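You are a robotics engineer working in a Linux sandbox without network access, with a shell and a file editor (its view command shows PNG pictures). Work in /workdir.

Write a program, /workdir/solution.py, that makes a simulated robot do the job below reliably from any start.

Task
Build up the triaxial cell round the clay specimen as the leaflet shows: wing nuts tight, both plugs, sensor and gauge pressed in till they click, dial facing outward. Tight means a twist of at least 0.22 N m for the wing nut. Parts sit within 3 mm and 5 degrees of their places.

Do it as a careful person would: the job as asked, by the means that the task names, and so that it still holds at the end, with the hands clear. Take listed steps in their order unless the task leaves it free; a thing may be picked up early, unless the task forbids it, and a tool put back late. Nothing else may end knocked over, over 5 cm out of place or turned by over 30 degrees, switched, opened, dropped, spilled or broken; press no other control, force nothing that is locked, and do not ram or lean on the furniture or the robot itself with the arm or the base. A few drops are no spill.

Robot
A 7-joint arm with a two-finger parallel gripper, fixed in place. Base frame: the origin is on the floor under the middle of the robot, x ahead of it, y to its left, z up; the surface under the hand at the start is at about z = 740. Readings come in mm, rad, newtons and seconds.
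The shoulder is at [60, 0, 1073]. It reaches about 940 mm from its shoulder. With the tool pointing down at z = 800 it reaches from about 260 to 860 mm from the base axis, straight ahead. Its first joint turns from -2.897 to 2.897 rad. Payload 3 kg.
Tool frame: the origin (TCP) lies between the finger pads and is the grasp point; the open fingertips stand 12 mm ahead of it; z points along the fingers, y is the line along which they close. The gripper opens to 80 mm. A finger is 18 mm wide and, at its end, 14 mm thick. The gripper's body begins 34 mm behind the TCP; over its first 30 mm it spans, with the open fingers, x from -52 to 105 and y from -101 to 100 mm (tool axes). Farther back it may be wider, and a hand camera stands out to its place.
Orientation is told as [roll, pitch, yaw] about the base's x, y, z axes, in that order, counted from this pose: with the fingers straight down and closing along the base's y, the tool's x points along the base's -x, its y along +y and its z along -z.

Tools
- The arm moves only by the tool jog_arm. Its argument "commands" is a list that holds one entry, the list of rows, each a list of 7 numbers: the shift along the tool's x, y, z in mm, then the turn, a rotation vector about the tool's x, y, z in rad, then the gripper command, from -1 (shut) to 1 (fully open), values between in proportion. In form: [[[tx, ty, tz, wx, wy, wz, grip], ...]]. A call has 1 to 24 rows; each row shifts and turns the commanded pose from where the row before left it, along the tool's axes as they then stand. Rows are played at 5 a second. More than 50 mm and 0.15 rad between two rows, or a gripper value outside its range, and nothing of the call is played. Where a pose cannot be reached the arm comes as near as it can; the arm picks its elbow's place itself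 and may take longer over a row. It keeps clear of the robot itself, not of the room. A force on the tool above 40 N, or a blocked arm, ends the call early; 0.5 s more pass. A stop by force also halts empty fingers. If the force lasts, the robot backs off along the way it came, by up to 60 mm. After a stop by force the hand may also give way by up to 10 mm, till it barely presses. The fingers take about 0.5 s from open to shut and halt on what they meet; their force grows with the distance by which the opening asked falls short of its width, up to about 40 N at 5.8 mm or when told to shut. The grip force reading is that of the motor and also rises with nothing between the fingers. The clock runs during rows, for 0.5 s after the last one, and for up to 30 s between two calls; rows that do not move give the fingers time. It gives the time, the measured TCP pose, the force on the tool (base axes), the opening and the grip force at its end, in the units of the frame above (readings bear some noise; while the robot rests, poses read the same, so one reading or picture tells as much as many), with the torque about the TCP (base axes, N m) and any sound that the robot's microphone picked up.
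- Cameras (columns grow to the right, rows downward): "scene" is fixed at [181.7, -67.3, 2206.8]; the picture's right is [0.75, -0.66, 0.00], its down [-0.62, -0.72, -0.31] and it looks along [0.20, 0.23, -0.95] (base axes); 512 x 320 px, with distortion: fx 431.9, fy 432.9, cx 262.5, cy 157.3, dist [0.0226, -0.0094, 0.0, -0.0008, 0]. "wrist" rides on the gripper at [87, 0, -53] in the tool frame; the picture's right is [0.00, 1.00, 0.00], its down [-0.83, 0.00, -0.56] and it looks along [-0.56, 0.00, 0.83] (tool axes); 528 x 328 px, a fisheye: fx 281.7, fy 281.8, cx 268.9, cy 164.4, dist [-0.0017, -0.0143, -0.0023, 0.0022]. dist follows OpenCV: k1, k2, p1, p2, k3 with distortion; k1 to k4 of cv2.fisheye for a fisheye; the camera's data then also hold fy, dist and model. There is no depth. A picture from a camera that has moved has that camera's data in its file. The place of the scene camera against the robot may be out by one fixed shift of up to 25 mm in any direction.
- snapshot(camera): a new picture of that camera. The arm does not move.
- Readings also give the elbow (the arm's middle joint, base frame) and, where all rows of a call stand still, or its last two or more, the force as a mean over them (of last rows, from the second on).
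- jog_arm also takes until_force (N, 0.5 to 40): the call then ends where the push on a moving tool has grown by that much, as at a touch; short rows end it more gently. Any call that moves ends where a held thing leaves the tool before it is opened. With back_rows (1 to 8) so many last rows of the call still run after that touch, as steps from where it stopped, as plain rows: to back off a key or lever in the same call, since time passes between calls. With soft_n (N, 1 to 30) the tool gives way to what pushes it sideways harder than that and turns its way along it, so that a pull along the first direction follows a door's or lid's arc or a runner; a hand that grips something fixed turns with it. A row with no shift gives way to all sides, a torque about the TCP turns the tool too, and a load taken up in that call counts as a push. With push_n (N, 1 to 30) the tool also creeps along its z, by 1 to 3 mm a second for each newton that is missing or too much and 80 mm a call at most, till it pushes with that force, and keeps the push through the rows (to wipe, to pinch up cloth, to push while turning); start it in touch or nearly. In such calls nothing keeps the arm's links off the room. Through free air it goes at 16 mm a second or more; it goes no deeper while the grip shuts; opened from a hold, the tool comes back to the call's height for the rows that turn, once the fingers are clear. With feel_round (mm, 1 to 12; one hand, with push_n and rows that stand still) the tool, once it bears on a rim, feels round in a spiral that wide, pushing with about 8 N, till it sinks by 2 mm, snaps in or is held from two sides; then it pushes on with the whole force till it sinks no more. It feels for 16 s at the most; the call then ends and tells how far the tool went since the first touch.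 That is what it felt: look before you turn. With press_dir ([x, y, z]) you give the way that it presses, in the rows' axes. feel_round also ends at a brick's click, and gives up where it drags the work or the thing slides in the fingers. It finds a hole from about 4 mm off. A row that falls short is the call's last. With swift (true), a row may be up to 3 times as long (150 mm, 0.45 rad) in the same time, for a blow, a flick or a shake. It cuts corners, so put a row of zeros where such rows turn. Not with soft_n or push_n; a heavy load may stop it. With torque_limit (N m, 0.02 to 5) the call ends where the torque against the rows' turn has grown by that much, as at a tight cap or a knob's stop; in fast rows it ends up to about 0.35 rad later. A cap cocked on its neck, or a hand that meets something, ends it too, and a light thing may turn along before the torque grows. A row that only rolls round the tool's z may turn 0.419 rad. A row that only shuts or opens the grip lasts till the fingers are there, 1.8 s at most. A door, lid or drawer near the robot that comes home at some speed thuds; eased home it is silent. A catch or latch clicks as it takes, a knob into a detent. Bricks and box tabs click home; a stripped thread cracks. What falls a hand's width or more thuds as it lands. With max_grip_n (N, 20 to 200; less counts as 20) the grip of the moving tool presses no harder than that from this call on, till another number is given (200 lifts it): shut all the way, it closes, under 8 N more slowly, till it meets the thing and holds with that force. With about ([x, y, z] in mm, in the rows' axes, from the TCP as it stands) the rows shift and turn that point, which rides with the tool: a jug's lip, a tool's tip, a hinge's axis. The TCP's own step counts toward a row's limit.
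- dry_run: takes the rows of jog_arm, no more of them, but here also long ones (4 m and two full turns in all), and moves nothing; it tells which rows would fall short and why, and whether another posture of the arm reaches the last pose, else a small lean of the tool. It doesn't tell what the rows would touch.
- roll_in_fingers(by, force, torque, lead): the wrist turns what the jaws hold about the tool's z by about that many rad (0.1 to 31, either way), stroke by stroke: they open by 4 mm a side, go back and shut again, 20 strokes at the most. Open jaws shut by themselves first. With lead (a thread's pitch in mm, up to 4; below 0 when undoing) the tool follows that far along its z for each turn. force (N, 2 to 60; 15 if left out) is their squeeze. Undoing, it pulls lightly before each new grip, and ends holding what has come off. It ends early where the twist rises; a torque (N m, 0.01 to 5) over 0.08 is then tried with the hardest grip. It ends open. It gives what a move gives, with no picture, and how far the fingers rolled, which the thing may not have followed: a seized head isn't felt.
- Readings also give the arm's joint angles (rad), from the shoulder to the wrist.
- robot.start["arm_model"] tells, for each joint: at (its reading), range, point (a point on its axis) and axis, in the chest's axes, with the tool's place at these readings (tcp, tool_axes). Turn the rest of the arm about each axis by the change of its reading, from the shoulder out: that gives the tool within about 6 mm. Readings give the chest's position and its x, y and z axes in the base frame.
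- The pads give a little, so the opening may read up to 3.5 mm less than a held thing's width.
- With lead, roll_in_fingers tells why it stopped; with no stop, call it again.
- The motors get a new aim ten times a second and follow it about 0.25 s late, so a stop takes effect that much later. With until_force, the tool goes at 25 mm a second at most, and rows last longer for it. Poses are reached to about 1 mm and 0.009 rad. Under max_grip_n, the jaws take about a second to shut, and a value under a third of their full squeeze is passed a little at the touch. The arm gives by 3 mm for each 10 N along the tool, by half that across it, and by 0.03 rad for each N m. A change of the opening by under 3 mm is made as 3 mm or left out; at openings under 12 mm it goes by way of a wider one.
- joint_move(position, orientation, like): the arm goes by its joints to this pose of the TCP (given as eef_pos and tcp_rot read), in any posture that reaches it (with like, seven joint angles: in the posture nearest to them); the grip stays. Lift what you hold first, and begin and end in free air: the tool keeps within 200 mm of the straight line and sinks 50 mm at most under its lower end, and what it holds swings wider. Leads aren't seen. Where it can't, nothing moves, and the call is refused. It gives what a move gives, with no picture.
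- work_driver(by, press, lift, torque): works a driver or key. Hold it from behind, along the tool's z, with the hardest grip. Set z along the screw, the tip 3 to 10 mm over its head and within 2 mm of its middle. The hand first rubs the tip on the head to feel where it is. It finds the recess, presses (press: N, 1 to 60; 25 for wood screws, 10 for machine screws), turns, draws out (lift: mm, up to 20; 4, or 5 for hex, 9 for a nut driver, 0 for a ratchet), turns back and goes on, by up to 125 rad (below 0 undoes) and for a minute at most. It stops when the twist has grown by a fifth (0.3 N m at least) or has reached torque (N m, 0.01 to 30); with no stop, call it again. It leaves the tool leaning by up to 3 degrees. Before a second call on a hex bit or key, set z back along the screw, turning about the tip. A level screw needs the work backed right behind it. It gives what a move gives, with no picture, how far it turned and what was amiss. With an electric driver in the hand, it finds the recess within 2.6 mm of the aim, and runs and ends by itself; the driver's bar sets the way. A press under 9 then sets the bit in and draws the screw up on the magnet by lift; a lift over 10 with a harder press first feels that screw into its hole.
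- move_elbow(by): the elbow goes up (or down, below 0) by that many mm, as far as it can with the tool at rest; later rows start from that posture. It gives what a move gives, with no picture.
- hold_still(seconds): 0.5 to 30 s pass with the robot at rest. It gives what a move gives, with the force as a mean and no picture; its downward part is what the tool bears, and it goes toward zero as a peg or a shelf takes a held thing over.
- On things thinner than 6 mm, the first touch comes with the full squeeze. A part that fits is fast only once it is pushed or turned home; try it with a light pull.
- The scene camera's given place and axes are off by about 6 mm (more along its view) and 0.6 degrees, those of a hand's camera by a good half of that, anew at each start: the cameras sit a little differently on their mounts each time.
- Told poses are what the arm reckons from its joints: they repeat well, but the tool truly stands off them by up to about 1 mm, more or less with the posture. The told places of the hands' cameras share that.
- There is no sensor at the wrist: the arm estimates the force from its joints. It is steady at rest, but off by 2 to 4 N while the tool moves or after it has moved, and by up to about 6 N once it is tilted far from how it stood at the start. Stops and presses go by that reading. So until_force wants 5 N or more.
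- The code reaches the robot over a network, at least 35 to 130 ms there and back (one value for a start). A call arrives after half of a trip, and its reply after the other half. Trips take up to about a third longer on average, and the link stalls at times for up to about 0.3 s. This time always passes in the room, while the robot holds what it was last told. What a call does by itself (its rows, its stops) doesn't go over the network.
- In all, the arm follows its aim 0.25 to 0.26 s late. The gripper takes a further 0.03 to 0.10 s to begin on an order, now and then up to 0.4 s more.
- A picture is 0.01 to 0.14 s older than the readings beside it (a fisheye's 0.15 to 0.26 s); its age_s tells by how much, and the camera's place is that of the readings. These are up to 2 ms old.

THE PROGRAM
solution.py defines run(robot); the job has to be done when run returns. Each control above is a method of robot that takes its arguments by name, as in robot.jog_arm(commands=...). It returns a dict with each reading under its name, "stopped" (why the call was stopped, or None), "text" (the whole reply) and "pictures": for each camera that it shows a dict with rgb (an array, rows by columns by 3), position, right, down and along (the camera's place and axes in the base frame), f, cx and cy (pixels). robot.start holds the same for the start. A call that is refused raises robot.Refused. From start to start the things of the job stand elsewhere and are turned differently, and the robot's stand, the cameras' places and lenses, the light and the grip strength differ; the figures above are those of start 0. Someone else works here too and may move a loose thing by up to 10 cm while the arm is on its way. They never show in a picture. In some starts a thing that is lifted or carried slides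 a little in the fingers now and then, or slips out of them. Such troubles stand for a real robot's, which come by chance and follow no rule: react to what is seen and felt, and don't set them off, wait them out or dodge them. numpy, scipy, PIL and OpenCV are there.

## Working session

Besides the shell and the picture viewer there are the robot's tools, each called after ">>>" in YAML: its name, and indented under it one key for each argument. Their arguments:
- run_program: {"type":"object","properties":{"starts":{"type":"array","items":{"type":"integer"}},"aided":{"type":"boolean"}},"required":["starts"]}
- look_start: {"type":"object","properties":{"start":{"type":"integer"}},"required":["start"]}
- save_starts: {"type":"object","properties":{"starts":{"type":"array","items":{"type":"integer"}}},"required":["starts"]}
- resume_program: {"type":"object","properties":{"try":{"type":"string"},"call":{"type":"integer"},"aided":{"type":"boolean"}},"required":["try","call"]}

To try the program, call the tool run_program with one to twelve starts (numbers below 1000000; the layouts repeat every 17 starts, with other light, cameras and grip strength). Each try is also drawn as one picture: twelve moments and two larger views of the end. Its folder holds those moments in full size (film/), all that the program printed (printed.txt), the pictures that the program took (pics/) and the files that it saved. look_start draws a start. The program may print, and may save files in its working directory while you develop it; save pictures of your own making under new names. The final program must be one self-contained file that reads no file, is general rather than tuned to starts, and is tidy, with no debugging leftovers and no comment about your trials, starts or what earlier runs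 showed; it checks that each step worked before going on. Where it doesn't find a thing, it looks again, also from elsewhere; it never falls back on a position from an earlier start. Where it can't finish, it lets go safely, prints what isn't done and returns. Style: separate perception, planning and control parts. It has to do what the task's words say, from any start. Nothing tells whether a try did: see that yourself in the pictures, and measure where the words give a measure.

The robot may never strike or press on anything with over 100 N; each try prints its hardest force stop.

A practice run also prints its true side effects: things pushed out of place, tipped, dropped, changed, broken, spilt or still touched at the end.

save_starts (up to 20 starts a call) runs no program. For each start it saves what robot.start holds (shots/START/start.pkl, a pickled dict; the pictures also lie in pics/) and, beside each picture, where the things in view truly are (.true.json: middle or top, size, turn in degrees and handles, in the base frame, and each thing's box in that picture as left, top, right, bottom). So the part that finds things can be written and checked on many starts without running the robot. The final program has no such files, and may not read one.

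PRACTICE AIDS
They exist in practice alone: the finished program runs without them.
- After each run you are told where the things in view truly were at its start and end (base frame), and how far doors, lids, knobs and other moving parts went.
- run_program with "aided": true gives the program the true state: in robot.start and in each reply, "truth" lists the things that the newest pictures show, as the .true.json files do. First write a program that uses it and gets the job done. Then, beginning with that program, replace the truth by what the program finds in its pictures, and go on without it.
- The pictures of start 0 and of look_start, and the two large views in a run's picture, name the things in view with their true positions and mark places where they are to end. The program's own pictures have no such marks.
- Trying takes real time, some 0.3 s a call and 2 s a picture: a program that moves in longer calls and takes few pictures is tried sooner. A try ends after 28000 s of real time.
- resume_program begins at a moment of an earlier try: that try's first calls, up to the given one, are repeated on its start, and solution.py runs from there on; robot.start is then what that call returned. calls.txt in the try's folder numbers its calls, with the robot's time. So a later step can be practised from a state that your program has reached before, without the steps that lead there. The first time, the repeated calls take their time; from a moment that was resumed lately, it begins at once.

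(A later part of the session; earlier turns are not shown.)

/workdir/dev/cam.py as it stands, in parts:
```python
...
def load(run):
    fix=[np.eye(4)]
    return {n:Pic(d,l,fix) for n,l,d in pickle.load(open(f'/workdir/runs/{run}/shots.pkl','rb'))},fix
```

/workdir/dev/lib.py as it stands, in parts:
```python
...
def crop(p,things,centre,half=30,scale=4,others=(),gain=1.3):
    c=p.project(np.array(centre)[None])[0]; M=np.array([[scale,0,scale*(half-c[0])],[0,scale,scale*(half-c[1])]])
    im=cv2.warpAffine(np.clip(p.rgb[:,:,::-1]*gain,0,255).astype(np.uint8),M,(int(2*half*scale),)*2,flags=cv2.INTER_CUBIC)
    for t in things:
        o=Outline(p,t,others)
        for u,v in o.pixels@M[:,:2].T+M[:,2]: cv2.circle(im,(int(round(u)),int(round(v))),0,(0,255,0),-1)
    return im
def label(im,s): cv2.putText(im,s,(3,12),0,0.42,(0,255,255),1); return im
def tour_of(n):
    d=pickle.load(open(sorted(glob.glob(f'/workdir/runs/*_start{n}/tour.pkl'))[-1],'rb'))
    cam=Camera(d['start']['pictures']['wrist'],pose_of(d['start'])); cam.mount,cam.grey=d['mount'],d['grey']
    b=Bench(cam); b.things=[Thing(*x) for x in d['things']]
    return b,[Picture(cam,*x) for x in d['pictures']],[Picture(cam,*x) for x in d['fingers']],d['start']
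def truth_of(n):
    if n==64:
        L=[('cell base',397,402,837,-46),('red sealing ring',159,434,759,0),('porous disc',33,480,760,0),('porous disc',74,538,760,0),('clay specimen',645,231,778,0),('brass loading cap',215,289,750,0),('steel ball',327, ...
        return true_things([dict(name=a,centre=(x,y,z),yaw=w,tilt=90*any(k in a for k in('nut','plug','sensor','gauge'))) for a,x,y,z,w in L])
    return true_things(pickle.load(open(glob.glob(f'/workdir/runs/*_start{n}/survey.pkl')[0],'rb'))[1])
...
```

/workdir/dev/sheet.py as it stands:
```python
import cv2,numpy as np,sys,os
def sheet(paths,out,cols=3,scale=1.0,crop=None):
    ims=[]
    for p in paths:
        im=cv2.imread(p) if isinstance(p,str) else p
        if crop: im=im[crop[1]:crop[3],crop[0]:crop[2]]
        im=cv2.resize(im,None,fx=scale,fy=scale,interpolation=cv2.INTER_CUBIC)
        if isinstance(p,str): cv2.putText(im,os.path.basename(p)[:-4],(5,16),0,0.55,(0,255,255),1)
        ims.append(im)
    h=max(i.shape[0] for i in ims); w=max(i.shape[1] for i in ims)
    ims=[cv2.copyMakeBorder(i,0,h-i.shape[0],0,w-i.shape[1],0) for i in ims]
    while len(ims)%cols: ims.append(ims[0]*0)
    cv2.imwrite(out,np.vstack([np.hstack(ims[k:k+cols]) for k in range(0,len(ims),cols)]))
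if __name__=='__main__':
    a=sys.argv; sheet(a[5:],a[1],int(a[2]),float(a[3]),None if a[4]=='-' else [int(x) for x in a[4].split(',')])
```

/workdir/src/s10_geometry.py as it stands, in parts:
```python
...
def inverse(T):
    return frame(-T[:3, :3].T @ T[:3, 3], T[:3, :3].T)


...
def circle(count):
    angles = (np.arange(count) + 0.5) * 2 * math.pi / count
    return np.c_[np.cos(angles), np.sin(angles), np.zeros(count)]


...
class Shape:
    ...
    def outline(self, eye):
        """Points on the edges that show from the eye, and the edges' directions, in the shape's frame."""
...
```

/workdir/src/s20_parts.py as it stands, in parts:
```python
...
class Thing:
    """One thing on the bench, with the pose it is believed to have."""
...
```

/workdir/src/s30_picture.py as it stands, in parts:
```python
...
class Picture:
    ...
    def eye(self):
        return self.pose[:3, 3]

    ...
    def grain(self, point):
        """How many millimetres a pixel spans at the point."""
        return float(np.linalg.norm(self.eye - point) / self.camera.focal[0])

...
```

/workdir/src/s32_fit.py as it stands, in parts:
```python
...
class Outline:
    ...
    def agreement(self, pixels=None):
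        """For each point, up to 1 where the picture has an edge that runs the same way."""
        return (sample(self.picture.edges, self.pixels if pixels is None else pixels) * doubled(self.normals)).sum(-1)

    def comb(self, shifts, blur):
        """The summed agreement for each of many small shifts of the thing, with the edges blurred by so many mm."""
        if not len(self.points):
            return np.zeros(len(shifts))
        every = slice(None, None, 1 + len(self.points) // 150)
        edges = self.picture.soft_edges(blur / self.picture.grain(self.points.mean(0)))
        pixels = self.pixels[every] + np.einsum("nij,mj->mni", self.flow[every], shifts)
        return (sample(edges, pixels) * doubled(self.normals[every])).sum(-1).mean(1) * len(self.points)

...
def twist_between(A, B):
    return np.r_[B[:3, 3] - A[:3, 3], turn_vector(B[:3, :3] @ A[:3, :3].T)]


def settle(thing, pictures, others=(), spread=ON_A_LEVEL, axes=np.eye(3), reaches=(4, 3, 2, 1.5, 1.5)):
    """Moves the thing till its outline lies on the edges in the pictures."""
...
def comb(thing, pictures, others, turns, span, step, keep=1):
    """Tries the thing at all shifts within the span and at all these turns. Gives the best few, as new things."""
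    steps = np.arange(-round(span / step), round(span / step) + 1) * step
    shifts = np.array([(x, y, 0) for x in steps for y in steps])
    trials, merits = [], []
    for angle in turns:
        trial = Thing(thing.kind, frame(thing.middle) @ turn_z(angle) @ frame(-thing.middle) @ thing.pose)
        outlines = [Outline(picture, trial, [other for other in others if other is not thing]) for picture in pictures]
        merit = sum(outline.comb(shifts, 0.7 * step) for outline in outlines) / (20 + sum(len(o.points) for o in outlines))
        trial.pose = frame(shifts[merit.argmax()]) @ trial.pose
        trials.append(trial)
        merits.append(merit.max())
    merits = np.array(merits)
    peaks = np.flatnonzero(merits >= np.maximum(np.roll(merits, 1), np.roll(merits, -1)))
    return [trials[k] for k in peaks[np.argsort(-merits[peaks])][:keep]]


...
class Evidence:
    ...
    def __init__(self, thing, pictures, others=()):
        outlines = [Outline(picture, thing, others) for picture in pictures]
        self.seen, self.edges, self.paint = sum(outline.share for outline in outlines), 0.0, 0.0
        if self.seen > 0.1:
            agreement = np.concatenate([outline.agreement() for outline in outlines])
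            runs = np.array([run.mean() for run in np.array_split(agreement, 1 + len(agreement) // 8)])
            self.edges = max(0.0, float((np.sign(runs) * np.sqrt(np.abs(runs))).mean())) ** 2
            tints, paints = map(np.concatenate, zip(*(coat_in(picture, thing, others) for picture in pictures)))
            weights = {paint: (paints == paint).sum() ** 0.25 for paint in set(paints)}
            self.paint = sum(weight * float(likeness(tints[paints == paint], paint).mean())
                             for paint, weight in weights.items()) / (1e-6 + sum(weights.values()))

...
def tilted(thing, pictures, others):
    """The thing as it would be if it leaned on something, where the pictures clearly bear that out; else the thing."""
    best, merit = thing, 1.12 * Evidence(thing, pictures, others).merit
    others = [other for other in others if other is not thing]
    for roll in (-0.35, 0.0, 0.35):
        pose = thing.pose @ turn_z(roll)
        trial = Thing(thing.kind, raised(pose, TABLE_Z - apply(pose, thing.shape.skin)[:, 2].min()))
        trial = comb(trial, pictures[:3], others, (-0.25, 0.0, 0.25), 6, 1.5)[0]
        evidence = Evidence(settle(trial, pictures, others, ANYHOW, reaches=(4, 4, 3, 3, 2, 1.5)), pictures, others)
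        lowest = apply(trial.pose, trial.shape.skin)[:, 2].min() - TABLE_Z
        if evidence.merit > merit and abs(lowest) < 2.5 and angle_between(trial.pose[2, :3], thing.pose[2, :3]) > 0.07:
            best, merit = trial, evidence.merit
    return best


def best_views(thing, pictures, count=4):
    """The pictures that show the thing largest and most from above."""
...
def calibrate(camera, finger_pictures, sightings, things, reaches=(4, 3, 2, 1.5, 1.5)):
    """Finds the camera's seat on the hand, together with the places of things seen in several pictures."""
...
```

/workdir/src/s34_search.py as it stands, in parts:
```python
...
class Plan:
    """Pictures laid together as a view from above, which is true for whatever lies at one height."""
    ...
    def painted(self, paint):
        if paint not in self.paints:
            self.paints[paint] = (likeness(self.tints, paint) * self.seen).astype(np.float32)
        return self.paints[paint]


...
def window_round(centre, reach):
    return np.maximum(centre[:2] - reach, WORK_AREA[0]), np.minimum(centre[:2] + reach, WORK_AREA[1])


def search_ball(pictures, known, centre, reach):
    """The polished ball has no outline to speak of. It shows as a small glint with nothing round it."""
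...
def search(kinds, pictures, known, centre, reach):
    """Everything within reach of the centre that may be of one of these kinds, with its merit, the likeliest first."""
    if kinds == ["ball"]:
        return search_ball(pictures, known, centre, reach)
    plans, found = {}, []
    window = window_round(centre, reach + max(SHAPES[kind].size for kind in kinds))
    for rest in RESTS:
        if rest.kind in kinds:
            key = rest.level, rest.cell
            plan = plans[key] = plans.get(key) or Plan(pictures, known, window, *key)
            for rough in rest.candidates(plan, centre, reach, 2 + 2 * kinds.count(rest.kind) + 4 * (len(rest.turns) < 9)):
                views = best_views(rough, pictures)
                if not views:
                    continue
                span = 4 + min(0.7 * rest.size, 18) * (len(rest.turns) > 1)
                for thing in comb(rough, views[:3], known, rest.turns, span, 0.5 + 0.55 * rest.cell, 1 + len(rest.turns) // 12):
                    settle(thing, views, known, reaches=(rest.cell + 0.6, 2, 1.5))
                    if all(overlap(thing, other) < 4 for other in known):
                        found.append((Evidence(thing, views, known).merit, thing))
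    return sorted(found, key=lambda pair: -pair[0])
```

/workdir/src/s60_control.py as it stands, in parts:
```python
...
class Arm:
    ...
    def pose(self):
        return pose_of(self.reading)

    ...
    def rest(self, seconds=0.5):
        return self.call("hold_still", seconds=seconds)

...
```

View /workdir/dev/a.png

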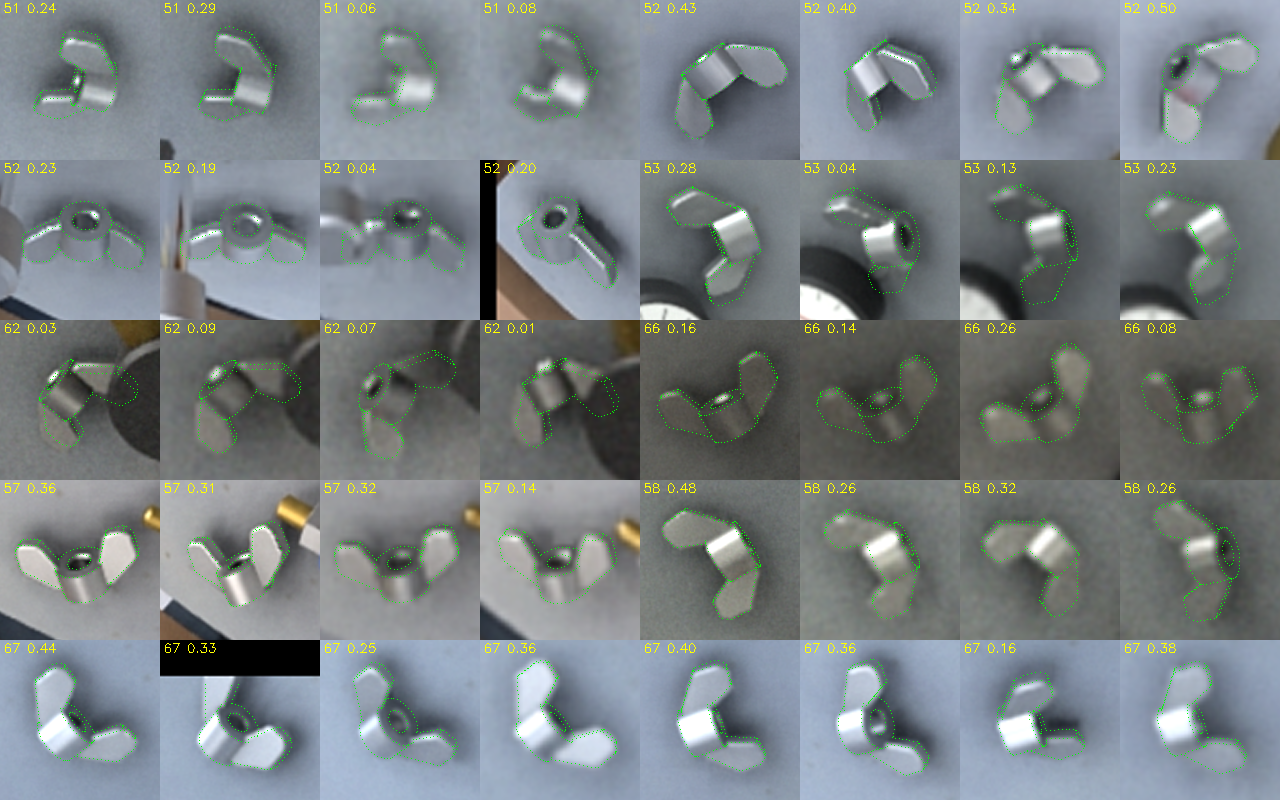

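```bash
cd /workdir; python3 - <<'E'
p='/workdir/src/s32_fit.py'; s=open(p).read()
old=s[s.index("            agreement = np.concatenate("):s.index("            tints, paints = map(")]
s=s.replace(old,'''            runs = [outline.runs() for outline in outlines]
            weights = np.repeat([1 / picture.grain(thing.middle) for picture in pictures], list(map(len, runs)))
            self.edges = max(0.0, float(np.average(np.concatenate(runs), weights=weights))) ** 2
''')
s=s.replace('''    def comb(self, shifts, blur):
        """The summed agreement for each of many small shifts of the thing, with the edges blurred by so many mm."""
        if not len(self.points):
            return np.zeros(len(shifts))
''','''    def runs(self):
        """The root of the agreement on each short run of the outline, which may lie a little off as a whole."""
        if not len(self.points):
            return np.zeros(0)
        slack = min(1.3, 0.6 / self.picture.grain(self.points[0])) * np.vstack([np.zeros(3), circle(8)])[:, None, :2]
        firsts = np.arange(0, len(self.points), 8)
        runs = np.add.reduceat(self.agreement(self.pixels + slack), firsts, axis=1) / 8
        runs = np.sign(runs) * np.sqrt(np.abs(runs))
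        return runs[runs.sum(1).argmax()]

    def comb(self, shifts, blur):
        """The summed agreement for each of many small shifts of the thing, with the edges blurred by so many mm."""
        if not len(self.points):
            return np.zeros(len(shifts))
''')
s=s.replace('''        merit = sum(outline.comb(shifts, 0.7 * step) for outline in outlines) / (20 + sum(len(o.points) for o in outlines))
''','''        weights = [1 / picture.grain(thing.middle) for picture in pictures]
        merit = np.dot(weights, [outline.comb(shifts, 0.7 * step) for outline in outlines])
        merit /= 20 + np.dot(weights, [len(outline.points) for outline in outlines])
''')
s=s.replace("merit = thing, 1.12 * Evidence","merit = thing, 1.15 * Evidence").replace("thing.pose[2, :3]) > 0.07","thing.pose[2, :3]) > 0.1")
open(p,'w').write(s)
p='/workdir/src/s34_search.py'; s=open(p).read()
s=s.replace('''                    settle(thing, views, known, reaches=(rest.cell + 0.6, 2, 1.5))
''','''                    if len(rest.turns) > 1:
                        thing = comb(thing, views[:3], known, np.diff(rest.turns[:2]) * np.linspace(-0.7, 0.7, 5), 3, 1)[0]
                    settle(thing, views, known, reaches=(rest.cell + 0.6, 2, 1.5))
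''')
s=s.replace("span = 4 + min(0.7 * rest.size, 18)","span = 4 + min(0.8 * rest.size, 18)")
open(p,'w').write(s)
p='/workdir/src/s36_bench.py'; s=open(p).read()
s+='''
    def calibrate_by_all(self, finger_pictures, pictures):
        plain = [thing for thing in self.things if thing.kind in ("base", "head", "rack", "ring", "disc", "cap", "holder")]
        calibrate(self.camera, finger_pictures, [(t, best_views(t, pictures, 5)) for t in plain], self.things, (2.5, 2, 1.5))
'''
open(p,'w').write(s)
E
cat > dev/v12.py <<'E'
exec(open('/workdir/dev/lib.py').read())
ims=[]
for n in (52,54,57,65,59,53):
    b,P,F,start=tour_of(n); T=truth_of(n); K=[Thing(*x) for x in pickle.load(open(f'/workdir/dev/found{n}.pkl','rb'))]; K=[k for k in K if k.kind!='ball']
    m0=b.camera.mount.copy(); b.calibrate_by_all(F,P); print(n,twist_between(np.eye(4),inverse(m0)@b.camera.mount)*[1,1,1,1e3,1e3,1e3])
    f=search_ball(P,K,K[0].pose[:3,3],700); tb=[t for t in T if t.kind=='ball'][0]
    for e,t in [(-1,tb)]+f[:2]:
        p=best_views(t,P)[0]; h=30/p.grain(t.middle); ims.append(label(crop(p,[],t.middle,half=h,scale=60.01/h),f'{n} {e:.2f} {p.grain(t.middle):.2f}')[:120,:120])
        pl=Plan(P,K,window_round(t.middle,30),9.7,1.5); g=np.dstack([pl.busy,pl.painted('steel'),~pl.seen*0.5]); ims.append(cv2.resize((np.clip(g,0,1)*255).astype(np.uint8),(120,120)))
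    while len(ims)%6: ims.append(ims[0]*0)
cv2.imwrite('dev/a.png',np.vstack([np.hstack(ims[i:i+12]) for i in range(0,len(ims),12)]))
E
python3 dev/v12.py
```

```text
52 [ 0.05 -0.24  0.03 -2.38 -0.33  0.66]
54 [-0.08 -0.15  0.03 -1.21  0.93  0.2 ]
57 [-0.08 -0.15  0.24 -1.35  0.56 -0.63]
65 [-0.19 -0.09 -0.07 -0.39  1.3  -0.83]
59 [-0.   -0.01  0.21 -0.27 -0.05  0.28]
53 [-0.07 -0.09  0.16 -1.03  1.31  0.38]
```

View /workdir/dev/a.png

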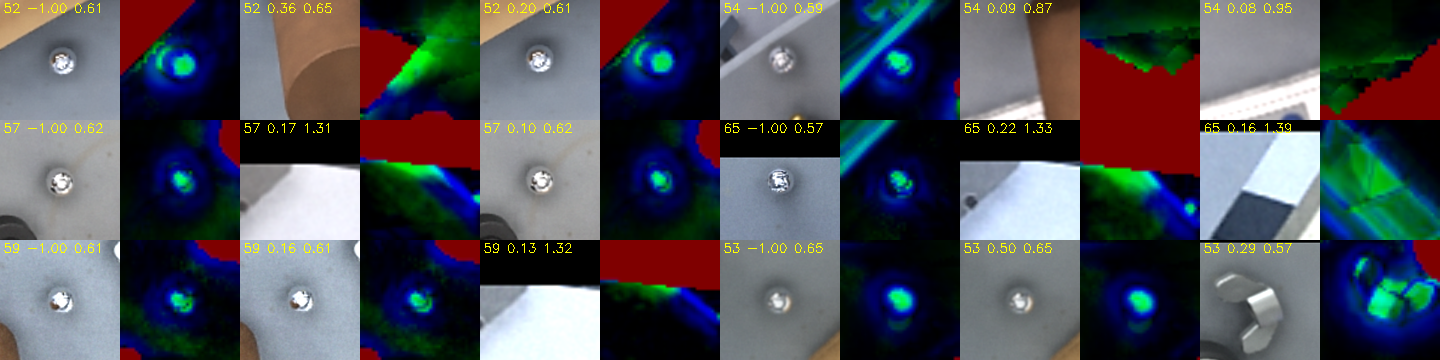

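```bash
cd /workdir; ls; wc -l src/*.py dev/*.py
```

```text
dev
pics
runs
shots
solution.py
src
start0
    12 src/s00_header.py
   338 src/s10_geometry.py
   138 src/s20_parts.py
    45 src/s25_hand.py
   146 src/s30_picture.py
   215 src/s32_fit.py
   171 src/s34_search.py
    79 src/s36_bench.py
   155 src/s40_arm.py
    63 src/s42_route.py
   109 src/s60_control.py
    90 src/s62_scout.py
    45 dev/basic.py
     6 dev/build.py
    53 dev/cam.py
    28 dev/d1.py
    29 dev/d2.py
    10 dev/d3.py
    50 dev/d4.py
   107 dev/dims.py
    27 dev/e1.py
     4 dev/e10.py
     8 dev/e11.py
    55 dev/e2.py
    20 dev/e3.py
    29 dev/e4.py
    15 dev/e5.py
    22 dev/e6.py
     8 dev/e7.py
    12 dev/e8.py
     6 dev/e8b.py
    23 dev/e9.py
    47 dev/lib.py
    13 dev/lst.py
    12 dev/lst2.py
    10 dev/mont.py
    40 dev/poses0.py
    15 dev/sheet.py
    16 dev/v1.py
    18 dev/v10.py
    18 dev/v11.py
    11 dev/v12.py
    20 dev/v2.py
    12 dev/v3.py
    33 dev/v4.py
    12 dev/v5.py
    11 dev/v6.py
    13 dev/v7.py
     6 dev/v8.py
    18 dev/v9.py
    11 dev/x.py
  2454 total
```

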